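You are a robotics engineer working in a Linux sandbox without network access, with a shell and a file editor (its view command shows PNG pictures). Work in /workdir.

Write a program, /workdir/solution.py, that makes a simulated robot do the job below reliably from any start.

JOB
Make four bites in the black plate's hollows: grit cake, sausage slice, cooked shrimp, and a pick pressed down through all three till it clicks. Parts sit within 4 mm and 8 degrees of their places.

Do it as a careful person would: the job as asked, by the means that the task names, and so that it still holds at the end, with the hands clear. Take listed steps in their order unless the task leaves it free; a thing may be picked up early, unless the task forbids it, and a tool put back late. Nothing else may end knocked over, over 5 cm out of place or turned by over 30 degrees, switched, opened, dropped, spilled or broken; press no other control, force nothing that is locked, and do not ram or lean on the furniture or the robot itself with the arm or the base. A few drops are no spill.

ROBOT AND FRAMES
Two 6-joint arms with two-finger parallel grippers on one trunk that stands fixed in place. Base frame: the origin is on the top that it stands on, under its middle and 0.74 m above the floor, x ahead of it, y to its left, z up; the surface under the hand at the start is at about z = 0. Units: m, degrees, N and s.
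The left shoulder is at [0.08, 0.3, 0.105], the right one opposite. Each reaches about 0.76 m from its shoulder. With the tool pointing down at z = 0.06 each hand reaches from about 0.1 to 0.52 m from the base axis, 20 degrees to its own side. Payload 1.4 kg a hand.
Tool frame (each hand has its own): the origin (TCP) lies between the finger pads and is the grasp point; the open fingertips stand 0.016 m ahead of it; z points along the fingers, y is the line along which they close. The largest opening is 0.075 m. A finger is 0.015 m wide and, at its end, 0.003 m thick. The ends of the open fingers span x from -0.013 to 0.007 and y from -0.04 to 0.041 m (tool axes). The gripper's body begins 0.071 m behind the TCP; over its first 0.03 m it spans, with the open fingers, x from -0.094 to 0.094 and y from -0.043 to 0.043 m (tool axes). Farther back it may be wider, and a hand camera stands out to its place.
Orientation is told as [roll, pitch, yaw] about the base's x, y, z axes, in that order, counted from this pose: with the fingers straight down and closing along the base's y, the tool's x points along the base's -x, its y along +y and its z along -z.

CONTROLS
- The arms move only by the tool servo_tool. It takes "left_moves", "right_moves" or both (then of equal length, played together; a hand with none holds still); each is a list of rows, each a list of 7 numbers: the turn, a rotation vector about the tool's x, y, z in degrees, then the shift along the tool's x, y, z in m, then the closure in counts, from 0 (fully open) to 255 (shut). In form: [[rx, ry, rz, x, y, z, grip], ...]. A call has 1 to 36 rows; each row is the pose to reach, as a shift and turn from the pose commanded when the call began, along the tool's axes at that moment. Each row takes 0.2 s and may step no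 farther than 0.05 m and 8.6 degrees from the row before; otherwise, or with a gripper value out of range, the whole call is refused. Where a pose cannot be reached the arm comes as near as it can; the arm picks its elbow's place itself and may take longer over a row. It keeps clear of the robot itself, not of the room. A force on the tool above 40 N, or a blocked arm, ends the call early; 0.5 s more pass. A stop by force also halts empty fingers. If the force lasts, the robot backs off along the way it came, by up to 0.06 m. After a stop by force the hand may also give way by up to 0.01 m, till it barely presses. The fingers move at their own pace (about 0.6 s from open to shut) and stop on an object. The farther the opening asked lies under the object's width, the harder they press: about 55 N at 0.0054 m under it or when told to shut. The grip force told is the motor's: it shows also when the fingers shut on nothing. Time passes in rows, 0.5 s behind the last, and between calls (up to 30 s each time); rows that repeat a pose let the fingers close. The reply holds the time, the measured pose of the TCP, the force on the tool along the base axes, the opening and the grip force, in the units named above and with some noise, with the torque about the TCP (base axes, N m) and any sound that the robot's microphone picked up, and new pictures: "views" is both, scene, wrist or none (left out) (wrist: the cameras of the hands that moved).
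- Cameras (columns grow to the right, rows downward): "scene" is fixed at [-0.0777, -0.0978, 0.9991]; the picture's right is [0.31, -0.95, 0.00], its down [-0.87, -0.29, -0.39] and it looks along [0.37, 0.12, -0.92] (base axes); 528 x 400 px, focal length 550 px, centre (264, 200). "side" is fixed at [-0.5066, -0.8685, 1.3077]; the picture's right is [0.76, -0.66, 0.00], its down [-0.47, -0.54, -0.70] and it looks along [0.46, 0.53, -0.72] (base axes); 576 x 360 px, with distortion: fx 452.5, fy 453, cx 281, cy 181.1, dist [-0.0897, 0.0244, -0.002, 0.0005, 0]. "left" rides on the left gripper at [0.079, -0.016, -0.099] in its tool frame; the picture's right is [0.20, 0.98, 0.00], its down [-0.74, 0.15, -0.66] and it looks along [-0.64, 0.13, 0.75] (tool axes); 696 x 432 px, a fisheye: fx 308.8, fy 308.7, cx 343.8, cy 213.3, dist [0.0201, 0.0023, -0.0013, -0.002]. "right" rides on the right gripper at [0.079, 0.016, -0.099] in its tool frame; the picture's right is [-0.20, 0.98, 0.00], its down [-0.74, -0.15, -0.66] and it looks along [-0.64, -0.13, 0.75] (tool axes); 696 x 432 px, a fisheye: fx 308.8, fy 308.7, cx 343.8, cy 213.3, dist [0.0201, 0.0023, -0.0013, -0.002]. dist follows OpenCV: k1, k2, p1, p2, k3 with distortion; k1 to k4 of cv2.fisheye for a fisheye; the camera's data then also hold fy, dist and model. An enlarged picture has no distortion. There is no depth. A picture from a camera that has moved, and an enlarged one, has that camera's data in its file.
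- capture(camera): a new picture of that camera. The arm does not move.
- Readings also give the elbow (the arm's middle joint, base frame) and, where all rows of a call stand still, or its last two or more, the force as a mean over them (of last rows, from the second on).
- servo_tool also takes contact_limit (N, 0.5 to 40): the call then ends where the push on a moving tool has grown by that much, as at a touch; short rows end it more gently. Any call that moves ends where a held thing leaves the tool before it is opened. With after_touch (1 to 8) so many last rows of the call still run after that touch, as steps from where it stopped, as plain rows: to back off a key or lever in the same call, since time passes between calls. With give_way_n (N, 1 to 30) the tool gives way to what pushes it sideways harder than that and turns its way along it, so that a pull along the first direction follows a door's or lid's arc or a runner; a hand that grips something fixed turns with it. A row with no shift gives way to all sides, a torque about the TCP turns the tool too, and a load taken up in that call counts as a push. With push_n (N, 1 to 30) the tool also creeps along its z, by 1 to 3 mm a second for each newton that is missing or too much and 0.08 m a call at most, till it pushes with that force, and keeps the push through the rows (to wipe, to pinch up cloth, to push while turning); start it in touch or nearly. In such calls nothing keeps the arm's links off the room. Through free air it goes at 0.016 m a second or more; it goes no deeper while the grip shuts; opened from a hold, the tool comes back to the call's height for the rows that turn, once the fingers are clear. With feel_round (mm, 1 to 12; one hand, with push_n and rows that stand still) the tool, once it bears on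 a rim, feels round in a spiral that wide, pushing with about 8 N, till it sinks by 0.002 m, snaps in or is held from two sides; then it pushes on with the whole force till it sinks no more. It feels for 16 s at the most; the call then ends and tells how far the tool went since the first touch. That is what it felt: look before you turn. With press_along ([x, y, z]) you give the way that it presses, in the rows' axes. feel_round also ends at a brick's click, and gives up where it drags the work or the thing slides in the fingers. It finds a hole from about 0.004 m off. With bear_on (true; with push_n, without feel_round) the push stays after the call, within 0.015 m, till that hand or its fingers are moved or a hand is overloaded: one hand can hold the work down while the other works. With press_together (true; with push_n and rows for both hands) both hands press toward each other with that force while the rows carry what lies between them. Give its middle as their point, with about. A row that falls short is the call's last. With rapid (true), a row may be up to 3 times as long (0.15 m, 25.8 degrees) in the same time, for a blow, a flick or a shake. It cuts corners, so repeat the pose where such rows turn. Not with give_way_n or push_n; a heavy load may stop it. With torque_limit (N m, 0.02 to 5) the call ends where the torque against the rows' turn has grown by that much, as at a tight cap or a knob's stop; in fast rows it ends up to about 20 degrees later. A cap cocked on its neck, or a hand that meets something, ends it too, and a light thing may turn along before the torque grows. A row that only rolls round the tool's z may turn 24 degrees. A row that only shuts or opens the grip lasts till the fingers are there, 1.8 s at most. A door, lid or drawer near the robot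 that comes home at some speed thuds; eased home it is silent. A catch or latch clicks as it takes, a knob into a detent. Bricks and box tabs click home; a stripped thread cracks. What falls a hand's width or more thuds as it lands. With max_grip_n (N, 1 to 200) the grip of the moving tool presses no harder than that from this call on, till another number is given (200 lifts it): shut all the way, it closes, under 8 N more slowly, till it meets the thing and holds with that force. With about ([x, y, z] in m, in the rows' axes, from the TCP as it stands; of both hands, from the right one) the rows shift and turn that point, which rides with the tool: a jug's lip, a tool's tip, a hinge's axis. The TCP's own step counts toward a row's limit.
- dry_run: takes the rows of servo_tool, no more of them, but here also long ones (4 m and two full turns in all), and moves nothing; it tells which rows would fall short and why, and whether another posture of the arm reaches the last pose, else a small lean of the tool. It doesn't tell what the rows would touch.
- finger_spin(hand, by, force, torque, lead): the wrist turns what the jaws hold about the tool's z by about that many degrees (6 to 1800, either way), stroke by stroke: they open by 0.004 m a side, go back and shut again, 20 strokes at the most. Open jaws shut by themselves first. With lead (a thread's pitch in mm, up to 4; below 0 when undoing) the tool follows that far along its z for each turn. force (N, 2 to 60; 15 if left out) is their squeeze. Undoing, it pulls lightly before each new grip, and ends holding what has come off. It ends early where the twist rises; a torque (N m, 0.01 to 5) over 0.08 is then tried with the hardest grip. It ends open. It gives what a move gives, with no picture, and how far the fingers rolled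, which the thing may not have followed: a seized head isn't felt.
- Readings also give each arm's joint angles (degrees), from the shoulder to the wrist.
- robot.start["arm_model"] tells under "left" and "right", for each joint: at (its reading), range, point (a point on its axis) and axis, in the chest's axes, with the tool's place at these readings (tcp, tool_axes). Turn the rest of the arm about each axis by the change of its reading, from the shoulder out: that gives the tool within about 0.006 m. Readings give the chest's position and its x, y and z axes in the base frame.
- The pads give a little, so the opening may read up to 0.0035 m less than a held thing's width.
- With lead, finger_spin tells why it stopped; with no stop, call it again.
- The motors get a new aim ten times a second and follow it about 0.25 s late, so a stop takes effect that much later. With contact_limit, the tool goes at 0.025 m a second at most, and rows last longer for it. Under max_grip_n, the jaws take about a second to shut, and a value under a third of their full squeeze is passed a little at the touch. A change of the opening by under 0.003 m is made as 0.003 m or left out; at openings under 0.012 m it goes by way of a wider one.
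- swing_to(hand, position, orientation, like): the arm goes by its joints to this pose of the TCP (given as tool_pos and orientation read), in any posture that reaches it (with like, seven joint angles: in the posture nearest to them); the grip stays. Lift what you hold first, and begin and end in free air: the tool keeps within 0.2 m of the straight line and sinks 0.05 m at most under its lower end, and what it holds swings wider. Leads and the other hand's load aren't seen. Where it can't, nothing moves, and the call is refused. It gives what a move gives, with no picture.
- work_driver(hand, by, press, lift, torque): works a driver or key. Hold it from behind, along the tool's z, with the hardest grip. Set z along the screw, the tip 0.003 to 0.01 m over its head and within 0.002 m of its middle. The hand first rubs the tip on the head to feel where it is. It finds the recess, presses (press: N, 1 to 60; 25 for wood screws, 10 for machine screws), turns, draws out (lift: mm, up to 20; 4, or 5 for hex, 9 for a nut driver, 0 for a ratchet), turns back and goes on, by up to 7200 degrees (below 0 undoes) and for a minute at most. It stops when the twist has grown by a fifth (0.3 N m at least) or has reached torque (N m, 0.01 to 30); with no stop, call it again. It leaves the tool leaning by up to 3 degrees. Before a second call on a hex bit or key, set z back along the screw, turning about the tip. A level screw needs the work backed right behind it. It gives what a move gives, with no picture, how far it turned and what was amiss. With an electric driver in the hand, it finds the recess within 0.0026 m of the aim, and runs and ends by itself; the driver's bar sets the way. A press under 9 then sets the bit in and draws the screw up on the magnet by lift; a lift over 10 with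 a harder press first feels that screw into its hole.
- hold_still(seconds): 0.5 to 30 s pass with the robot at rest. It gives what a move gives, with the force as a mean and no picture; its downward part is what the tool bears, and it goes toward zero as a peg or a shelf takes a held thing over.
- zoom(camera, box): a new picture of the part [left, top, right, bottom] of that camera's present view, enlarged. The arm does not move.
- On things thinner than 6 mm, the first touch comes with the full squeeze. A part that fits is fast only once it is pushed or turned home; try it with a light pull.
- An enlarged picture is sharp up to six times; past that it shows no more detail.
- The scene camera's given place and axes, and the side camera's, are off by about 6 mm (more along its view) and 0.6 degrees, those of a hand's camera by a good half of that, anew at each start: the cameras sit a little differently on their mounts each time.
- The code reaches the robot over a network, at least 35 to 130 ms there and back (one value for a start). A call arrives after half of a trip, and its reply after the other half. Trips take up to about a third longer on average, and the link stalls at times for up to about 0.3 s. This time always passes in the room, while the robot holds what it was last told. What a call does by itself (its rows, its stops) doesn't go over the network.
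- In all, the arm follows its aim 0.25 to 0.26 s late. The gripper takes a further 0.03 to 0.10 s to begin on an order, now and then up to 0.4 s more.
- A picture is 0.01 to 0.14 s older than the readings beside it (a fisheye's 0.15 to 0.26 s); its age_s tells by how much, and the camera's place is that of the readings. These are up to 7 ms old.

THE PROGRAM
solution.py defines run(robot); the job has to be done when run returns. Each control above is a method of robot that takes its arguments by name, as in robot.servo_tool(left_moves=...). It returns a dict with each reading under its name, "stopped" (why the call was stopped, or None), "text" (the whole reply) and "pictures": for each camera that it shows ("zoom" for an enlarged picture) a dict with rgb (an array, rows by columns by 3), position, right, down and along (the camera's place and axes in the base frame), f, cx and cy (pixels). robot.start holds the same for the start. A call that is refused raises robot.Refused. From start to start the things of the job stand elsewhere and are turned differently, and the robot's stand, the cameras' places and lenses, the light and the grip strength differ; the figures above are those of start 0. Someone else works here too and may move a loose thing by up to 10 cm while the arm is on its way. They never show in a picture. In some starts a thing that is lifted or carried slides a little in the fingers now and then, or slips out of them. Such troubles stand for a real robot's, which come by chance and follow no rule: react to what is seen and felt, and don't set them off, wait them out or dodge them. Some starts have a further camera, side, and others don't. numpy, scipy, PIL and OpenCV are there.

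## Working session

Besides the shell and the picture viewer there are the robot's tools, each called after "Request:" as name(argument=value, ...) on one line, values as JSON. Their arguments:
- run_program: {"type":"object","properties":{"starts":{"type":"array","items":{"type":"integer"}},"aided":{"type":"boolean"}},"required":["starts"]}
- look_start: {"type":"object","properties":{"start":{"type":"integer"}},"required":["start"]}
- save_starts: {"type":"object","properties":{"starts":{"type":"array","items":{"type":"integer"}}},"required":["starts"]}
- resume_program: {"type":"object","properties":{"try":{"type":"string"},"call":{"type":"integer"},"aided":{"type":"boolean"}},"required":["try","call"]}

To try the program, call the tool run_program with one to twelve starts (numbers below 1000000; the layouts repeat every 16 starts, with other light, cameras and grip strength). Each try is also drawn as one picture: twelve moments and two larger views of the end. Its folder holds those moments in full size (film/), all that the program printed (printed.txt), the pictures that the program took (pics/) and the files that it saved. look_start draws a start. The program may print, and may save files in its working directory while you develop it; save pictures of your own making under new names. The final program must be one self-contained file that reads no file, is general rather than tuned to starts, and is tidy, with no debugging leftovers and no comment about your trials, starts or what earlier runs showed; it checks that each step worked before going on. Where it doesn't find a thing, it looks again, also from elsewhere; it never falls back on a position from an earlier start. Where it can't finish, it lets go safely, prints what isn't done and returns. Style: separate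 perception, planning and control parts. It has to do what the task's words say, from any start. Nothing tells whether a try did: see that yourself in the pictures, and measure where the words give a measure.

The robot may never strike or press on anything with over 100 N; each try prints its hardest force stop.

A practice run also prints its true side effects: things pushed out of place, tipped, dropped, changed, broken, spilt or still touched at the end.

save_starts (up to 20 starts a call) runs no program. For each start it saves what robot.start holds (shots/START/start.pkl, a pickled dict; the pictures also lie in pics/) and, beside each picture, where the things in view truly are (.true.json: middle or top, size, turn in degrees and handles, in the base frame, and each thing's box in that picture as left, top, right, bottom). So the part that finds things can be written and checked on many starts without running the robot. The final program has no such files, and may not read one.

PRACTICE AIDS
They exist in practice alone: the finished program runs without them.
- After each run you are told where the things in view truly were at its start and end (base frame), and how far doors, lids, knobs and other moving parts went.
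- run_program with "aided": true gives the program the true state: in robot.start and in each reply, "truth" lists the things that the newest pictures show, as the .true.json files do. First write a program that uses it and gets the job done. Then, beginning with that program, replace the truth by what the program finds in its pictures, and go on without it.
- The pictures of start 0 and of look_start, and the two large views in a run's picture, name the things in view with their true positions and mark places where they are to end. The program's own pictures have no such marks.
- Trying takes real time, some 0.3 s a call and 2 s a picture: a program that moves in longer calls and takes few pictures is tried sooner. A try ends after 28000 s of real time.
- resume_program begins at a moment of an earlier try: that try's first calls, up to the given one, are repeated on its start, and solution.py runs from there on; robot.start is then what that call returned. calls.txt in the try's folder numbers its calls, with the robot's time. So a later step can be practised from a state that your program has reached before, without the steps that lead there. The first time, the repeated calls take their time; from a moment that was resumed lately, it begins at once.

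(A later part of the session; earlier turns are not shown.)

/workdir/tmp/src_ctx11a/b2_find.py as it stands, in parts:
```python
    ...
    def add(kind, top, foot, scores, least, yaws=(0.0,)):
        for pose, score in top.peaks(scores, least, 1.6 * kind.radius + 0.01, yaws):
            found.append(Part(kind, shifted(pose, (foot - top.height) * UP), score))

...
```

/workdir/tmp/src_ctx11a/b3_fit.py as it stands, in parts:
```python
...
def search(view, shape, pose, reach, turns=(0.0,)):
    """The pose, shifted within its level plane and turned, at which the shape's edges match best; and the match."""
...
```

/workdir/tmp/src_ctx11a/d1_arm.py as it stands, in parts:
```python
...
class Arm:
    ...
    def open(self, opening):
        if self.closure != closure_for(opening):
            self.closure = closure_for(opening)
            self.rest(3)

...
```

```bash
cd /workdir && ls -d runs/04[3-7]* && for d in runs/04[3-7]*; do echo "== $d"; tail -32 $d/solution.py | cut -c1-170 | grep -v "^$" | tail -24; head -c 1500 $d/printed.txt; done | head -190
```

```text
runs/043_start1
runs/044_start1
runs/045_start1
runs/046_start1
runs/047_start1
== runs/043_start1
import numpy as np
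def run(robot):
    s=robot.start;arm=min(('left','right'),key=lambda a:s[a+'_tool_pos'][2])
    o=s[arm+'_opening'];print('start',arm,o,s[arm+'_grasp_force'])
    C=lambda o:int(round((0.075-o)/0.075*255))
    def go(n,c,**k):
        r=robot.servo_tool(**{arm+'_moves':[[0,0,0,0,0,0,c]]*n},**k)
        go.o=r[arm+'_opening'];go.f=r[arm+'_grasp_force']
        return '%.1f/%.1f%s'%(go.o*1e3,go.f,'!' if r['stopped'] else '')
    W=0.048
    print(go(5,255,max_grip_n=1.0))
    W=go.o
    for lim in (1.0,):
      for rep in range(3):
        for k in range(0,14):
            c=C(W+0.007)-k
            print(lim,c,go(3,c),go(5,255,max_grip_n=lim),go(1,255),go(1,255))
    go(3,C(W+0.015))
start left 0.0568 0.0
38.9/4.5
1.0 99 45.9/0.1 39.2/3.4 39.2/3.4 39.2/2.9
1.0 98 46.2/0.0 39.8/2.6 39.8/2.2 39.8/2.9
1.0 97 46.8/0.1 38.6/5.1 38.6/5.1 38.6/4.9
1.0 96 46.8/0.1 39.8/1.6 39.8/1.9 39.8/2.0
1.0 95 46.8/0.1 40.0/0.9 40.0/1.5 40.0/1.1
1.0 94 47.0/0.1 40.3/0.8 40.3/1.1 40.3/0.5
1.0 93 47.3/0.0 38.9/4.1 38.9/3.7 38.9/4.4
1.0 92 47.9/0.1 38.6/4.2 38.6/4.5 38.6/4.5
1.0 91 48.7/0.2 39.2/3.1 39.2/2.9 39.2/3.0
1.0 90 48.2/0.0 39.5/1.9 39.5/2.4 39.5/2.0
1.0 89 48.4/0.2 39.2/3.0 39.2/3.4 39.2/3.3
1.0 88 49.0/0.0 39.5/2.2 39.5/2.2 39.5/1.7
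1.0 87 49.6/0.0 39.8/1.6 39.8/1.3 39.8/0.7
1.0 86 49.8/0.1 38.6/4.4 38.6/4.4 38.6/4.3
1.0 99 45.4/0.1 39.8/1.2 39.8/0.9 39.8/1.3
1.0 98 45.6/0.2 39.2/2.8 39.2/2.6 39.2/2.9
1.0 97 46.2/0.1 39.5/2.3 39.5/1.8 39.5/1.7
1.0 96 46.5/0.0 39.8/0.9 39.8/1.6 39.8/0.9
1.0 95 46.8/0.0 39.8/0.9 39.8/1.1 39.8/1.2
1.0 94 46.8/0.1 40.0/0.9 40.0/1.0 39.8/0.9
1.0 93 47.9/0.0 38.6/4.2 38.6/4.2 38.6/4.2
1.0 92 47.6/0.0 38.4/4.1 38.4/4.5 38.4/4.7
1.0 91 48.2/0.1 38.9/3.0 38.9/3.2 38.9/2.7
1.0 90 48.7/0.1 39.2/2.2 39.2/2.6 39.2/1.7
1.0 89 49.0/0.0 39.5/1.3 39.5/0.8 39.5/1.1
1.0 88 49.3/0.1 39.5/1.0 39.5/1.3 39.5/1.8
1.0 87 49.6/0.0 39.8/0.8 39.8/0.2 39.8/0.7
1.0 86 49.8/0.0 39.8/0.7 39.8/0.4 39.8/0.6
1.0 99 45.9/0.0 39.2/2.2 39.2/1.3 39.2/1.9
1.0 98 46.2/0.0 39.2/1.0 39.5/1.6 39.5/1.5
1.0 97 46.5/0.0 38.1/4.6 38.1/3.8 38.1/4.9
1.0 96 47.0/0.1 38.1/4.9 38.1/5.1 38.1/5.0
1.0 95 47.0/0.0 38.6/3.2 38.6/3.8 38.6/4.0
1.0 94 47.6/0.2 38.1/3.8 38.1/4.2 38.1/3.9
1.0 93 == runs/044_start1
import numpy as np
def run(robot):
    s=robot.start;arm=min(('left','right'),key=lambda a:s[a+'_tool_pos'][2])
    o=s[arm+'_opening'];print('start',arm,o,s[arm+'_grasp_force'])
    C=lambda o:int(round((0.075-o)/0.075*255))
    def go(n,c,**k):
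        r=robot.servo_tool(**{arm+'_moves':[[0,0,0,0,0,0,c]]*n},**k)
        go.o=r[arm+'_opening'];go.f=r[arm+'_grasp_force']
        return '%.1f/%.1f%s'%(go.o*1e3,go.f,'!' if r['stopped'] else '')
    W=0.048
    print(go(5,255,max_grip_n=1.0))
    W=go.o
    for lim in (1.0,):
      for rep in range(3):
        for k in range(0,14):
            c=C(W+0.007)-k
            print(lim,c,go(3,c),go(5,255,max_grip_n=lim),go(1,255),go(1,255))
    go(3,C(W+0.015))
start right 0.0557 0.0
36.1/18.0
1.0 108 43.4/0.0 37.8/1.7 37.8/2.0 37.8/1.8
1.0 107 43.7/0.0 37.8/1.6 37.8/1.1 37.8/1.0
1.0 106 44.0/0.1 38.1/1.0 38.1/1.5 38.1/1.2
1.0 105 44.0/0.1 38.1/1.0 38.1/0.4 38.1/1.0
1.0 104 44.2/0.1 38.4/0.7 38.4/0.6 38.4/0.5
1.0 103 44.2/0.1 38.4/0.2 35.3/6.3 35.6/6.1
1.0 102 45.4/0.1 36.7/1.6 36.7/2.0 36.7/1.8
1.0 101 45.9/0.1 37.0/1.6 37.0/1.0 37.0/1.6
1.0 100 45.9/0.1 36.4/3.1 36.4/3.2 36.4/2.5
1.0 99 45.4/0.1 36.1/3.5 36.1/4.1 36.1/3.6
1.0 98 46.2/0.0 36.4/2.3 36.4/2.9 36.4/2.7
1.0 97 46.5/0.0 36.7/1.6 36.7/1.9 36.7/1.5
1.0 96 46.8/0.2 37.0/0.9 37.0/1.5 37.0/1.4
1.0 95 47.0/0.1 35.8/4.3 35.8/4.9 35.8/4.4
1.0 108 42.8/0.0 36.4/3.0 36.4/3.4 36.4/2.4
1.0 107 43.4/0.1 36.7/1.9 36.7/1.9 36.7/1.7
1.0 106 43.7/0.0 37.0/1.1 37.0/1.6 37.0/1.0
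1.0 105 44.0/0.1 37.2/1.8 37.2/0.8 37.2/1.1
1.0 104 44.2/0.1 37.2/1.4 37.2/1.5 37.2/1.2
1.0 103 44.2/0.0 37.5/0.8 37.5/0.0 37.5/0.6
1.0 102 45.4/0.1 36.1/3.0 36.1/3.7 36.1/3.3
1.0 101 45.1/0.1 35.8/4.3 35.8/4.3 35.8/4.4
1.0 100 45.9/0.0 36.4/3.5 36.4/3.3 36.4/3.1
1.0 99 46.5/0.1 36.7/2.5 36.7/1.8 36.7/2.3
1.0 98 45.6/0.1 36.4/3.0 36.4/3.1 36.4/3.4
1.0 97 46.2/0.0 36.7/2.4 36.7/2.3 36.7/2.4
1.0 96 46.5/0.0 34.7/22.3 34.7/6.0 34.7/6.5
1.0 95 46.8/0.0 35.3/3.6 35.3/4.0 35.3/3.8
1.0 108 43.4/0.1 35.0/4.7 35.0/5.0 35.0/4.5
1.0 107 43.1/0.1 35.0/4.8 35.0/5.0 35.0/4.7
1.0 106 44.0/0.0 35.0/5.0 35.0/5.6 35.0/5.6
1.0 105 44.0/0.0 35.0/5.0 35.0/5.1 35.0/4.9
1.0 104 44.8/0.1 35.3/3.3 35.3/3.9 35.3/2.9
1.0 103 44.5/0.0 35.3/3.== runs/045_start1
import numpy as np
def run(robot):
    s=robot.start;arm=min(('left','right'),key=lambda a:s[a+'_tool_pos'][2])
    o=s[arm+'_opening'];print('start',arm,o,s[arm+'_grasp_force'])
    C=lambda o:int(round((0.075-o)/0.075*255))
    def go(n,c,**k):
        r=robot.servo_tool(**{arm+'_moves':[[0,0,0,0,0,0,c]]*n},**k)
        go.o=r[arm+'_opening'];go.f=r[arm+'_grasp_force']
        return '%.1f/%.1f%s'%(go.o*1e3,go.f,'!' if r['stopped'] else '')
    cake=o>0.06
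    W,K=(0.046,900) if cake else (0.0392,2400)
    for lim in ((2.0,2.5,3.0) if cake else (1.0,1.0)):
        for d in (0,0,0,0.5,-0.5,1,-1,1.5,-1.5,2):
            w=W+d*1e-3;out=[lim,d];go(1,C(W+0.018))
            for _ in range(5):
                out+=['|',go(1,C(w+0.0092))[:4],go(1,255,max_grip_n=lim)]
                f=go.f
                if f>1.5:
                    out.append(go(1,255,max_grip_n=1.0));f=(f+go.f)/2
                    if f>2.7: break
                w=go.o-(3.7-f)/K
            print(*out)
    go(3,C(W+0.018))
start left 0.0568 0.0
1.0 0 | 46.8 38.6/5.0 38.9/5.0
1.0 0 | 46.8 38.9/20.3 37.8/6.4
1.0 0 | 46.8 40.0/0.6 | 47.9 38.6/3.9 38.6/3.8
1.0 0.5 | 46.8 39.8/1.4 | 47.9 38.6/4.3 38.6/3.9
1.0 -0.5 | 47.6 38.9/2.8 38.9/2.5 | 47.9 38.6/3.4 38.6/4.0
1.0 1 | 47.6 38.4/4.2 38.4/3.7
1.0 -1 | 47.3 38.9/2.9 38.9/3.4
1.0 1.5 | 49.8 37.0/15.4 37.2/6.4
1.0 -1.5 | 47.3 38.6/2.7 38.6/1.5 | 46.5 37.5/5.2 37.5/4.6
1.0 2 | 48.7 38.9/1.6 38.9/1.4 | 46.8 37.5/5.0 37.5/5.0
1.0 0 | 46.5 38.1/2.4 38.1/3.6
1.0 0 | 47.3 37.8/4.2 37.8/3.9
1.0 0 | 46.8 37.5/5.1 37.5/4.5
1.0 0.5 | 47.6 38.1/3.2 38.1/2.9
1.0 -0.5 | 47.0 37.8/4.3 37.8/4.4
1.0 1 | 49.8 37.5/4.8 37.5/4.5
1.0 -1 | 46.5 37.5/5.2 37.5/5.2
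1.0 1.5 | 50.4 38.1/3.6 38.1/3.7
1.0 -1.5 | 47.0 37.8/4.4 37.8/4.1
1.0 2 | 49.8 38.1/3.5 38.1/3.9
== runs/046_start1
import numpy as np
def run(robot):
    s=robot.start;arm=min(('left','right'),key=lambda a:s[a+'_tool_pos'][2])
    o=s[arm+'_opening'];print('start',arm,o,s[arm+'_grasp_force'])
    C=lambda o:int(round((0.075-o)/0.075*255))
    def go(n,c,**k):
        r=robot.servo_tool(**{arm+'_moves':[[0,0,0,0,0,0,c]]*n},**k)
        go.o=r[arm+'_opening'];go.f=r[arm+'_grasp_force']
        return '%.1f/%.1f%s'%(go.o*1e3,go.f,'!' if r['stopped'] else '')
    cake=o>0.06
    W,K=(0.046,900) if cake else (0.0392,2400)
    for lim in ((2.0,2.5,3.0) if cake else (1.0,1.0)):
        for d in (0,0,0,0.5,-0.5,1,-1,1.5,-1.5,2):
            w=W+d*1e-3;out=[lim,d];go(1,C(W+0.018))
            for _ in range(5):
                out+=['|',go(1,C(w+0.0092))[:4],go(1,255,max_grip_n=lim)]
                f=go.f
                if f>1.5:
                    out.append(go(1,255,max_grip_n=1.0));f=(f+go.f)/2
                    if f>2.7: break
                w=go.o-(3.7-f)/K
            print(*out)
    go(3,C(W+0.018))
start right 0.0557 0.0
1.0 0 | 48.7 40.0/1.9 40.0/1.6 | 49.0 40.3/2.0 40.3/1.6 | 49.3 40.3/1.3 | 48.4 39.8/2.1 39.8/2.3 | 48.7 40.0/1.9 40.0/1.4
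1.0 0 | 47.9 39.5/3.0 39.5/2.8
1.0 0 | 48.4 39.8/2.3 39.8/1.7 | 47.6 39.2/3.2 39.2/3.2
1.0 0.5 | 48.2 39.5/2.0 39.5/1.8 | 47.6 39.2/3.2 39.2/3.4
1.0 -0.5 | 48.2 39.5/2.6 39.5/2.3 | 48.4 39.8/2.1 39.8/2.0 | 47.9 39.2/2.4 39.2/3.0 | 48.2 39.8/2.1 39.8/2.4 | 48.7 39.8/1.8 39.8/2.0
1.0 1 | 47.9 39.5/3.0 39.5/2.3 | 48.2 39.8/2.0 39.8/2.1 | 48.7 40.0/1.7 40.0/1.5 | 47.9 39.5/2.7 39.5/2.4 | 48.4 39.8/1.7 39.8/2.0
1.0 -1 | 47.9 38.6/5.0 38.6/4.5
1.0 1.5 | 50.7 39.2/3.3 39.2/3.2
1.0 -1.5 | 45.1 38.9/4.3 38.9/4.1
1.0 2 | 50.7 38.6/5.0 38.6/4.4
1.0 0 | 47.6 38.4/9.0 36.1/6.3
```

```bash
cd /workdir && grep -l "max_grip_n=200\|max_grip_n': 200" runs/*/solution.py | head; ls tmp/*.py | tr '\n' ' '; ls runs | awk -F_ '{print $1}' | uniq -c | tr '\n' ' '
```

```text
tmp/cal1.py tmp/cal2.py tmp/cal3.py tmp/cal4.py tmp/cal5.py tmp/card.py tmp/contact.py tmp/d2_job_old.py tmp/dr.py tmp/dry.py tmp/dry2.py tmp/e1.py tmp/edit1.py tmp/edit2.py tmp/edit3.py tmp/exp_near.py tmp/fall1.py tmp/fing.py tmp/fing2.py tmp/fing3.py tmp/fing4.py tmp/fit1.py tmp/fit2.py tmp/grid.py tmp/grips.py tmp/gripx.py tmp/held1.py tmp/jac.py tmp/mont.py tmp/mounts.py tmp/near.py tmp/near2.py tmp/near3.py tmp/near4.py tmp/near5.py tmp/near6.py tmp/near7.py tmp/near8.py tmp/ov.py tmp/pk1.py tmp/pk2.py tmp/pk3.py tmp/plan.py tmp/plan2.py tmp/plan3.py tmp/plan4.py tmp/plan5.py tmp/plan6.py tmp/plan7.py tmp/plan8.py tmp/plan9.py tmp/pz.py tmp/recal.py tmp/rel1.py tmp/run.py tmp/sh1.py tmp/sh2.py tmp/slide_exp.py tmp/slides.py tmp/sq.py tmp/squash.py tmp/st.py tmp/t.py tmp/t2.py tmp/tail.py tmp/takes.py tmp/views.py       1 002       1 003       1 004       1 005       1 006       1 007       1 008       1 009       1 010       1 013       1 014       2 015       1 016       3 017       4 018       1 019       1 020       1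 021       1 022       4 023       1 024       1 025       4 026       1 027       1 028       1 029       6 030       2 031      12 032       1 033       1 034       1 035       1 036       1 037       1 038       1 039       1 040       2 041      12 042       1 043       1 044       1 045       1 046       1 047      12 048 
```

```bash
cd /workdir && cat > solution.py <<'E'
import numpy as np
def run(robot):
    s=robot.start;arm=min(('left','right'),key=lambda a:s[a+'_tool_pos'][2])
    o=s[arm+'_opening'];print('start',arm,o,s[arm+'_grasp_force'])
    C=lambda o:int(round((0.075-o)/0.075*255))
    def go(cs,**k):
        r=robot.servo_tool(**{arm+'_moves':[[0,0,0,0,0,0,c] for c in cs]},**k)
        go.o=r[arm+'_opening'];go.f=r[arm+'_grasp_force']
        return '%.1f/%.1f%s'%(go.o*1e3,go.f,'!' if r['stopped'] else '')
    W=0.0495 if o>0.06 else 0.0405
    print(go([C(W+0.012)]*2,max_grip_n=200))
    for top in (0.010,0.004):
      for d in (-1,0,0.3,0.6,0.9,1.2,1.5,1.8,1.2,0.6,0):
        c=C(W-d*1e-3)
        print(top,d,'asked %.1f'%(75-c*75/255),go([C(W+top)]),go([c]),go([c]),go([c]),go([c]))
    go([C(W+0.015)]*2)
E
grep -n "^29[6-9] \|^30[01] " runs/042_start1/calls.txt
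```

```text
296:296 383.7 s servo_tool
297:297 385.6 s servo_tool
298:298 387.6 s servo_tool
299:299 390.6 s servo_tool
300:300 391.4 s servo_tool
301:301 392.4 s hold_still
```

Request:
resume_program(try="042_start1", call=298)

```text
start 1: the program ran to its end; ended at 488 s after 112 calls; force stops 0; side effects: none; picture: runs/049_start1/film.png
truly, at the start (base frame, m): long stoneware plate middle [0.271, -0.075, 0.006], turned -92.0 degrees; grit cake middle [0.065, 0.146, 0.01], turned -45.0 degrees; sausage slice middle [0.392, 0.276, 0.005], turned -129.0 degrees; cooked shrimp middle [0.406, 0.034, 0.011], turned -75.0 degrees; grit cake middle [0.284, 0.254, 0.01], turned 34.0 degrees; sausage slice middle [0.477, 0.253, 0.005], turned -11.0 degrees; cooked shrimp middle [0.415, -0.044, 0.011], turned 15.0 degrees; grit cake middle [0.405, 0.159, 0.01], turned 113.0 degrees; sausage slice middle [0.13, -0.066, 0.005], turned -106.0 degrees; cooked shrimp middle [0.421, -0.12, 0.011], turned 130.0 degrees; grit cake middle [0.137, 0.037, 0.01], turned -50.0 degrees; sausage slice middle [0.137, -0.161, 0.005], turned -157.0 degrees; cooked shrimp middle [0.428, -0.198, 0.011], turned -155.0 degrees; bamboo pick middle [0.245, -0.339, 0.044], turned -98.0 degrees; bamboo pick middle [0.291, -0.345, 0.044], turned -98.0 degrees; bamboo pick middle [0.337, -0.352, 0.044], turned -98.0 degrees
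truly, at the end (base frame, m): long stoneware plate middle [0.271, -0.075, 0.006], turned -92.0 degrees; grit cake middle [0.273, -0.037, 0.017], turned -53.0 degrees; sausage slice middle [0.392, 0.276, 0.005], turned -129.0 degrees; cooked shrimp middle [0.406, 0.032, 0.011], turned -75.0 degrees; grit cake middle [0.275, 0.042, 0.017], turned -9.0 degrees; sausage slice middle [0.275, 0.042, 0.032], turned 170.0 degrees; cooked shrimp middle [0.414, -0.046, 0.011], turned 15.0 degrees; grit cake middle [0.269, -0.115, 0.017], turned 47.0 degrees; sausage slice middle [0.13, -0.066, 0.005], turned -106.0 degrees; cooked shrimp middle [0.421, -0.122, 0.011], turned 130.0 degrees; grit cake middle [0.267, -0.192, 0.017], turned -82.0 degrees; sausage slice middle [0.137, -0.161, 0.005], turned -157.0 degrees; cooked shrimp middle [0.429, -0.197, 0.011], turned -157.0 degrees; bamboo pick middle [0.245, -0.339, 0.044], turned -98.0 degrees; bamboo pick middle [0.291, -0.345, 0.044], turned -98.0 degrees; bamboo pick middle [0.337, -0.352, 0.044], turned -98.0 degrees
start right 0.0557 0.0
52.6/0.2
0.01 -1 asked 41.5 49.8/0.0 41.7/0.2 41.7/0.0 41.7/0.0 41.7/0.2
0.01 0 asked 40.6 50.7/0.0 40.9/0.3 40.9/0.5 40.9/1.0 40.9/0.3
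0.01 0.3 asked 40.3 50.7/0.0 38.6/5.0 38.6/5.2 38.6/4.9 38.6/4.7
0.01 0.6 asked 40.0 50.7/0.1 39.8/2.0 39.8/1.7 39.8/2.1 39.8/2.0
0.01 0.9 asked 39.7 50.7/0.2 38.4/5.8 38.4/5.4 38.4/5.8 38.4/5.8
0.01 1.2 asked 39.4 50.4/0.1 39.5/2.0 39.8/2.2 39.8/2.7 39.8/2.1
0.01 1.5 asked 39.1 50.7/0.0 38.4/5.9! 38.4/6.0 38.4/5.3 38.4/5.3
0.01 1.8 asked 38.8 50.4/0.1 38.9/3.4! 38.9/3.9 38.9/3.9 38.9/4.1
0.01 1.2 asked 39.4 51.0/0.2 39.5/2.0! 39.5/2.7 39.5/2.6 39.5/2.4
0.01 0.6 asked 40.0 50.4/0.1 38.6/4.8 38.6/5.4 38.6/4.8 38.6/5.1
0.01 0 asked 40.6 50.7/0.1 40.6/0.8 40.6/0.9 40.6/0.8 40.6/0.1
0.004 -1 asked 41.5 44.5/0.0 41.7/0.1 41.7/0.0 41.7/0.1 41.7/0.0
0.004 0 asked 40.6 44.5/0.1 40.6/0.6 40.6/0.9 40.6/0.9 40.6/0.3
0.004 0.3 asked 40.3 44.8/0.0 38.6/4.6 38.6/4.4 38.6/4.7 38.6/4.8
0.004 0.6 asked 40.0 44.5/0.1 39.8/1.8 39.8/1.8 39.8/1.6 39.8/2.0
0.004 0.9 asked 39.7 44.0/0.0 38.6/4.9 38.6/5.4 38.6/5.2 38.6/5.3
0.004 1.2 asked 39.4 44.5/0.1 38.4/5.6! 38.4/5.6 38.4/5.9 38.4/6.1
0.004 1.5 asked 39.1 44.5/0.1 38.1/6.8! 38.1/6.5 38.1/6.7 38.1/6.2
0.004 1.8 asked 38.8 44.2/0.0 38.1/6.3! 38.1/6.8 38.1/6.6 38.1/7.0
0.004 1.2 asked 39.4 44.2/0.1 39.5/2.5! 39.5/2.4 39.5/2.9 39.5/1.8
0.004 0.6 asked 40.0 44.5/0.1 39.8/2.7 39.8/1.6 39.8/1.4 39.8/1.5
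0.004 0 asked 40.6 44.8/0.1 40.9/0.0 40.9/1.1 40.9/0.1 40.9/0.2
```

```bash
cd /workdir && cat > solution.py <<'E'
import numpy as np
def run(robot):
    s=robot.start;arm=min(('left','right'),key=lambda a:s[a+'_tool_pos'][2])
    o=s[arm+'_opening'];print('start',arm,o,s[arm+'_grasp_force'])
    C=lambda o:int(round((0.075-o)/0.075*255))
    seen=set()
    def go(cs,z=None,**k):
        r=robot.servo_tool(**{arm+'_moves':[[0,0,0,0,0,0 if z is None else z*(i+1)/len(cs),c] for i,c in enumerate(cs)]},**k)
        go.o=r[arm+'_opening'];go.f=r[arm+'_grasp_force']
        if r['stopped'] and r['stopped'] not in seen: seen.add(r['stopped']);print(r['stopped'])
        return '%.1f/%.1f%s'%(go.o*1e3,go.f,'!' if r['stopped'] else '')
    W=0.0495 if o>0.06 else 0.0405
    print(go([C(W+0.012)]*2,max_grip_n=200))
    for n in (10,11,21,31,41):
      for d in (0.6,0.9,1.2,1.5,1.2,1.2,1.2):
        c=C(W-d*1e-3)
        print(n,d,'asked %.1f'%(75-c*75/255),go([c-n]),go([c]),go([c]),go([c]),go([c-50]))
        go([c-n+12]) if n<25 else None
        if n>=25: go([c-n+12])
    go([C(W+0.015)]*2)
E
python - <<'E'
s=open('/workdir/solution.py').read()
s=s.replace(",go([c]),go([c-50]))\n        go([c-n+12]) if n<25 else None\n        if n>=25: go([c-n+12])",",go([c]))")
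open('/workdir/solution.py','w').write(s)
E
tail -7 solution.py
```

```text
    W=0.0495 if o>0.06 else 0.0405
    print(go([C(W+0.012)]*2,max_grip_n=200))
    for n in (10,11,21,31,41):
      for d in (0.6,0.9,1.2,1.5,1.2,1.2,1.2):
        c=C(W-d*1e-3)
        print(n,d,'asked %.1f'%(75-c*75/255),go([c-n]),go([c]),go([c]),go([c]))
    go([C(W+0.015)]*2)
```

Request:
resume_program(try="042_start1", call=298)

```text
start 1: the program ran to its end; ended at 512 s after 142 calls; force stops 0; side effects: none; picture: runs/050_start1/film.png
truly, at the start (base frame, m): long stoneware plate middle [0.271, -0.075, 0.006], turned -92.0 degrees; grit cake middle [0.065, 0.146, 0.01], turned -45.0 degrees; sausage slice middle [0.392, 0.276, 0.005], turned -129.0 degrees; cooked shrimp middle [0.406, 0.034, 0.011], turned -75.0 degrees; grit cake middle [0.284, 0.254, 0.01], turned 34.0 degrees; sausage slice middle [0.477, 0.253, 0.005], turned -11.0 degrees; cooked shrimp middle [0.415, -0.044, 0.011], turned 15.0 degrees; grit cake middle [0.405, 0.159, 0.01], turned 113.0 degrees; sausage slice middle [0.13, -0.066, 0.005], turned -106.0 degrees; cooked shrimp middle [0.421, -0.12, 0.011], turned 130.0 degrees; grit cake middle [0.137, 0.037, 0.01], turned -50.0 degrees; sausage slice middle [0.137, -0.161, 0.005], turned -157.0 degrees; cooked shrimp middle [0.428, -0.198, 0.011], turned -155.0 degrees; bamboo pick middle [0.245, -0.339, 0.044], turned -98.0 degrees; bamboo pick middle [0.291, -0.345, 0.044], turned -98.0 degrees; bamboo pick middle [0.337, -0.352, 0.044], turned -98.0 degrees
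truly, at the end (base frame, m): long stoneware plate middle [0.271, -0.075, 0.006], turned -92.0 degrees; grit cake middle [0.273, -0.037, 0.017], turned -53.0 degrees; sausage slice middle [0.392, 0.276, 0.005], turned -129.0 degrees; cooked shrimp middle [0.406, 0.034, 0.011], turned -75.0 degrees; grit cake middle [0.275, 0.042, 0.017], turned -9.0 degrees; sausage slice middle [0.275, 0.042, 0.032], turned 170.0 degrees; cooked shrimp middle [0.415, -0.044, 0.011], turned 15.0 degrees; grit cake middle [0.269, -0.115, 0.017], turned 47.0 degrees; sausage slice middle [0.13, -0.066, 0.005], turned -106.0 degrees; cooked shrimp middle [0.421, -0.12, 0.011], turned 130.0 degrees; grit cake middle [0.267, -0.192, 0.017], turned -82.0 degrees; sausage slice middle [0.137, -0.161, 0.005], turned -157.0 degrees; cooked shrimp middle [0.428, -0.2, 0.011], turned -155.0 degrees; bamboo pick middle [0.245, -0.339, 0.044], turned -98.0 degrees; bamboo pick middle [0.291, -0.345, 0.044], turned -98.0 degrees; bamboo pick middle [0.337, -0.352, 0.044], turned -98.0 degrees
start right 0.0557 0.0
52.6/0.2
stopped in row 1 (right hand): the held thing left the tool; the commanded pose is now the measured one
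10 0.6 asked 40.0 42.6/0.0 40.0/1.9! 40.0/1.6 40.0/1.6
10 0.9 asked 39.7 43.1/0.0 38.6/5.3 38.6/4.9 38.6/5.7
10 1.2 asked 39.4 42.6/0.1 38.4/5.9! 38.4/6.1 38.4/6.0
10 1.5 asked 39.1 42.3/0.1 38.1/6.7! 38.1/6.5 38.1/7.2
10 1.2 asked 39.4 42.3/0.1 39.5/2.3 39.5/2.7 39.5/2.0
10 1.2 asked 39.4 42.6/0.0 38.4/6.2! 38.4/6.1 38.4/6.7
10 1.2 asked 39.4 42.3/0.1 39.8/1.9 39.8/3.0 39.8/1.8
11 0.6 asked 40.0 43.7/0.0 40.0/1.5! 40.0/1.4 40.0/1.8
11 0.9 asked 39.7 43.1/0.0 38.6/5.5 38.6/5.5 38.6/5.5
11 1.2 asked 39.4 42.6/0.0 38.4/5.9! 38.4/5.7 38.4/6.1
11 1.5 asked 39.1 42.3/0.0 38.4/5.5! 38.4/5.8 38.4/6.0
11 1.2 asked 39.4 42.3/0.1 38.1/6.1! 38.1/6.5 38.1/6.6
11 1.2 asked 39.4 42.3/0.2 39.5/1.7 39.5/2.6 39.5/2.2
11 1.2 asked 39.4 42.6/0.0 38.4/6.1! 38.4/5.4 38.4/6.5
21 0.6 asked 40.0 46.5/0.0 38.6/5.3 38.6/5.4 38.6/5.5
21 0.9 asked 39.7 45.6/0.0 39.8/1.7 39.8/2.0 39.8/1.9
21 1.2 asked 39.4 45.9/0.1 39.5/2.8! 39.5/3.1 39.5/3.0
21 1.5 asked 39.1 45.4/0.0 38.1/6.8! 38.1/6.2 38.1/6.9
21 1.2 asked 39.4 45.1/0.1 39.5/2.1 39.5/2.2 39.5/2.4
21 1.2 asked 39.4 45.6/0.0 38.4/6.2! 38.4/6.2 38.4/6.3
21 1.2 asked 39.4 45.4/0.0 39.8/2.0 39.8/2.5 39.8/2.6
31 0.6 asked 40.0 48.7/0.1 40.0/1.5! 40.0/1.2 40.0/1.6
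31 0.9 asked 39.7 49.0/0.1 38.6/6.1 38.6/5.7 38.6/5.9
31 1.2 asked 39.4 48.4/0.0 38.4/6.4! 38.4/6.1 38.4/6.2
31 1.5 asked 39.1 48.2/0.1 38.4/5.2! 38.4/6.5 38.4/6.0
31 1.2 asked 39.4 48.4/0.1 38.4/6.2! 38.6/5.8 38.6/5.8
31 1.2 asked 39.4 48.4/0.1 38.4/4.9! 38.4/6.0 38.4/5.5
31 1.2 asked 39.4 48.4/0.0 38.4/5.9! 38.4/6.1 38.4/6.4
41 0.6 asked 40.0 52.4/0.0 38.6/5.2 38.6/5.3 38.6/5.2
41 0.9 asked 39.7 51.5/0.0 39.8/2.2 39.8/0.9 39.8/2.0
41 1.2 asked 39.4 51.8/0.1 39.5/2.9! 39.5/2.9 39.5/2.9
41 1.5 asked 39.1 51.5/0.1 38.4/6.5! 38.4/6.2 38.4/5.8
41 1.2 asked 39.4 51.2/0.2 39.8/2.2 39.8/2.5 39.8/2.5
41 1.2 asked 39.4 51.8/0.2 38.4/5.8! 38.4/6.0 38.4/5.6
41 1.2 asked 39.4 51.5/0.1 38.1/6.3! 38.4/6.6 38.4/6.6
```

```bash
cd /workdir && cat > solution.py <<'E'
import numpy as np
def run(robot):
    s=robot.start;arm=min(('left','right'),key=lambda a:s[a+'_tool_pos'][2])
    o=s[arm+'_opening'];print('start',arm,o,s[arm+'_grasp_force'])
    C=lambda o:int(round((0.075-o)/0.075*255))
    seen=set()
    def go(cs,z=None,**k):
        r=robot.servo_tool(**{arm+'_moves':[[0,0,0,0,0,0 if z is None else z*(i+1)/len(cs),c] for i,c in enumerate(cs)]},**k)
        go.o=r[arm+'_opening'];go.f=r[arm+'_grasp_force']
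        if r['stopped'] and r['stopped'] not in seen: seen.add(r['stopped']);print(r['stopped'])
        return '%.1f/%.1f%s'%(go.o*1e3,go.f,'!' if r['stopped'] else '')
    W=0.0495 if o>0.06 else 0.0405
    print(go([C(W)]*2,max_grip_n=200))
    for lim,n in ((5,31),(5,20),(7.5,31),(3,31),(1,31),(12,31)):
      for d in (0.6,0.9,1.2,1.5,1.2,1.5,1.8):
        c=C(W-d*1e-3)
        print(lim,n,d,'asked %.1f'%(75-c*75/255),go([c-n]),go([c]*2,max_grip_n=lim),go([c]),go([c]))
    go([C(W+0.015)]*2)
E
```

```text
(no output)
```

Request:
resume_program(try="042_start1", call=298)

```text
start 1: the program ran to its end; ended at 553 s after 170 calls; force stops 0; side effects: none; picture: runs/051_start1/film.png
truly, at the start (base frame, m): long stoneware plate middle [0.271, -0.075, 0.006], turned -92.0 degrees; grit cake middle [0.065, 0.146, 0.01], turned -45.0 degrees; sausage slice middle [0.392, 0.276, 0.005], turned -129.0 degrees; cooked shrimp middle [0.406, 0.034, 0.011], turned -75.0 degrees; grit cake middle [0.284, 0.254, 0.01], turned 34.0 degrees; sausage slice middle [0.477, 0.253, 0.005], turned -11.0 degrees; cooked shrimp middle [0.415, -0.044, 0.011], turned 15.0 degrees; grit cake middle [0.405, 0.159, 0.01], turned 113.0 degrees; sausage slice middle [0.13, -0.066, 0.005], turned -106.0 degrees; cooked shrimp middle [0.421, -0.12, 0.011], turned 130.0 degrees; grit cake middle [0.137, 0.037, 0.01], turned -50.0 degrees; sausage slice middle [0.137, -0.161, 0.005], turned -157.0 degrees; cooked shrimp middle [0.428, -0.198, 0.011], turned -155.0 degrees; bamboo pick middle [0.245, -0.339, 0.044], turned -98.0 degrees; bamboo pick middle [0.291, -0.345, 0.044], turned -98.0 degrees; bamboo pick middle [0.337, -0.352, 0.044], turned -98.0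 degrees
truly, at the end (base frame, m): long stoneware plate middle [0.271, -0.075, 0.006], turned -92.0 degrees; grit cake middle [0.273, -0.037, 0.017], turned -53.0 degrees; sausage slice middle [0.392, 0.276, 0.005], turned -129.0 degrees; cooked shrimp middle [0.406, 0.034, 0.011], turned -75.0 degrees; grit cake middle [0.275, 0.042, 0.017], turned -9.0 degrees; sausage slice middle [0.275, 0.042, 0.032], turned 170.0 degrees; cooked shrimp middle [0.415, -0.044, 0.011], turned 15.0 degrees; grit cake middle [0.269, -0.115, 0.017], turned 47.0 degrees; sausage slice middle [0.13, -0.066, 0.005], turned -106.0 degrees; cooked shrimp middle [0.421, -0.12, 0.011], turned 130.0 degrees; grit cake middle [0.267, -0.192, 0.017], turned -82.0 degrees; sausage slice middle [0.137, -0.161, 0.005], turned -157.0 degrees; cooked shrimp middle [0.428, -0.201, 0.011], turned -156.0 degrees; bamboo pick middle [0.245, -0.339, 0.044], turned -98.0 degrees; bamboo pick middle [0.291, -0.345, 0.044], turned -98.0 degrees; bamboo pick middle [0.337, -0.352, 0.044], turned -98.0 degrees
9.5/1.7
stopped in row 2 (right hand): the held thing left the tool; the commanded pose is now the measured one
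5 31 1.2 asked 39.4 48.7/0.1 38.1/6.7! 38.1/7.1 38.1/6.8
5 31 1.5 asked 39.1 48.2/0.1 38.9/4.1! 38.9/4.0 38.9/4.7
5 31 1.2 asked 39.4 49.0/0.1 39.5/2.8! 39.5/3.2 39.5/2.5
5 31 1.5 asked 39.1 48.4/0.0 38.9/3.7! 39.2/3.6 39.2/4.2
stopped in row 1 (right hand): the held thing left the tool; the commanded pose is now the measured one
5 31 1.8 asked 38.8 48.2/0.1 38.1/14.6 37.5/11.6! 37.5/10.3
5 20 0.6 asked 40.0 46.5/0.0 38.6/4.7 38.6/4.8 38.6/5.2
5 20 0.9 asked 39.7 45.4/0.0 39.8/1.9! 39.8/1.9 39.8/1.9
5 20 1.2 asked 39.4 44.8/0.0 38.6/4.7 38.6/4.4 38.6/4.8
5 20 1.5 asked 39.1 44.8/0.0 39.2/2.6! 39.2/2.8 39.2/3.0
5 20 1.2 asked 39.4 45.4/0.1 38.9/3.3 38.9/3.7 38.9/3.8
5 20 1.5 asked 39.1 44.8/0.2 38.6/4.0 38.6/4.7 38.6/4.3
5 20 1.8 asked 38.8 44.8/0.0 38.6/5.0! 38.6/4.2 38.6/5.4
7.5 31 0.6 asked 40.0 49.6/0.0 39.8/1.8 39.8/1.8 39.8/2.0
7.5 31 0.9 asked 39.7 49.0/0.0 38.4/5.5 38.4/5.8 38.4/5.7
7.5 31 1.2 asked 39.4 48.2/0.1 39.8/1.9 39.8/2.2 39.8/2.1
7.5 31 1.5 asked 39.1 48.7/0.0 39.2/3.3! 39.2/2.7 39.2/3.4
7.5 31 1.2 asked 39.4 48.2/0.1 38.9/3.7 38.9/3.9 38.9/4.1
7.5 31 1.5 asked 39.1 47.9/0.0 39.2/3.1! 39.2/2.9 39.2/3.0
7.5 31 1.8 asked 38.8 48.2/0.0 38.9/3.6! 38.9/4.1 38.9/4.1
3 31 0.6 asked 40.0 49.0/0.1 39.5/2.5 39.5/2.3 39.5/2.7
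3 31 0.9 asked 39.7 48.4/0.1 38.9/4.0 38.9/3.7 38.9/3.9
3 31 1.2 asked 39.4 49.0/0.0 39.5/2.8! 39.5/2.4 39.5/2.5
3 31 1.5 asked 39.1 48.4/0.1 38.9/3.0! 38.9/4.2 38.9/3.7
3 31 1.2 asked 39.4 49.0/0.1 39.5/3.1! 39.5/2.6 39.5/2.6
3 31 1.5 asked 39.1 48.4/0.1 39.8/1.0 39.2/3.2! 39.2/2.7
3 31 1.8 asked 38.8 48.2/0.0 38.9/3.7! 38.9/3.9 38.9/4.2
1 31 0.6 asked 40.0 49.0/0.0 39.2/2.6 39.2/3.0 39.2/3.2
1 31 0.9 asked 39.7 49.3/0.0 39.5/2.3! 39.8/1.7 39.8/1.5
1 31 1.2 asked 39.4 48.7/0.0 39.8/1.5 39.8/1.7 39.8/1.4
1 31 1.5 asked 39.1 47.9/0.0 39.2/2.3 39.5/2.3 39.5/2.5
1 31 1.2 asked 39.4 48.4/0.0 39.8/2.0 39.8/1.6 39.8/2.1
1 31 1.5 asked 39.1 48.7/0.1 39.2/2.7! 39.2/3.3 39.2/2.5
1 31 1.8 asked 38.8 48.2/0.2 39.5/2.6 39.5/2.1 39.5/1.9
12 31 0.6 asked 40.0 49.6/0.0 38.6/4.6 38.6/4.5 38.6/4.7
12 31 0.9 asked 39.7 48.7/0.1 39.8/1.2 39.8/1.3 39.8/1.7
12 31 1.2 asked 39.4 49.0/0.0 38.4/5.3 38.4/5.5 38.4/6.0
12 31 1.5 asked 39.1 48.4/0.0 38.9/2.9! 38.9/2.9 38.9/3.7
12 31 1.2 asked 39.4 49.0/0.1 38.4/5.7 38.4/5.4 38.4/5.6
12 31 1.5 asked 39.1 48.4/0.0 38.9/3.6 38.9/3.7 38.9/3.8
12 31 1.8 asked 38.8 47.9/0.1 38.1/7.0! 38.1/6.7 38.1/6.6
```

```bash
cd /workdir && cat > tmp/grips2.py <<'E'
import sys,re,glob
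for kind in ('grit','sausage','shrimp'):
    print('==',kind)
    for f in sorted(glob.glob(f'runs/{sys.argv[1]}_*/trace.txt')):
        out=[];cur=None
        for l in open(f):
            if ' MOVE ' in l: cur=l.split()[3]==kind;arm='L' if ' left ' in l else 'R';first=True
            if cur and ' shut ' in l:
                m=re.search(r'shut ([\d.]+) ([-\d.]+)',l);out.append(('| '+arm if first else '')+'%.1f/%s'%(float(m[1])*1e3,m[2]));first=False
            if cur and ' held ' in l: out.append('h'+re.search(r'grip ([\d.]+)',l)[1])
            if cur and 'left the tool' in l: out.append('SLIP')
        print(f.split('/')[1][9:],' '.join(out))
E
python tmp/grips2.py 048
```

```text
== gritTraceback (most recent call last):
  File "/workdir/tmp/grips2.py", line 10, in <module>
    if cur and ' held ' in l: out.append('h'+re.search(r'grip ([\d.]+)',l)[1])
                                             ~~~~~~~~~~~~~~~~~~~~~~~~~~~~~^^^
TypeError: 'NoneType' object is not subscriptable
```

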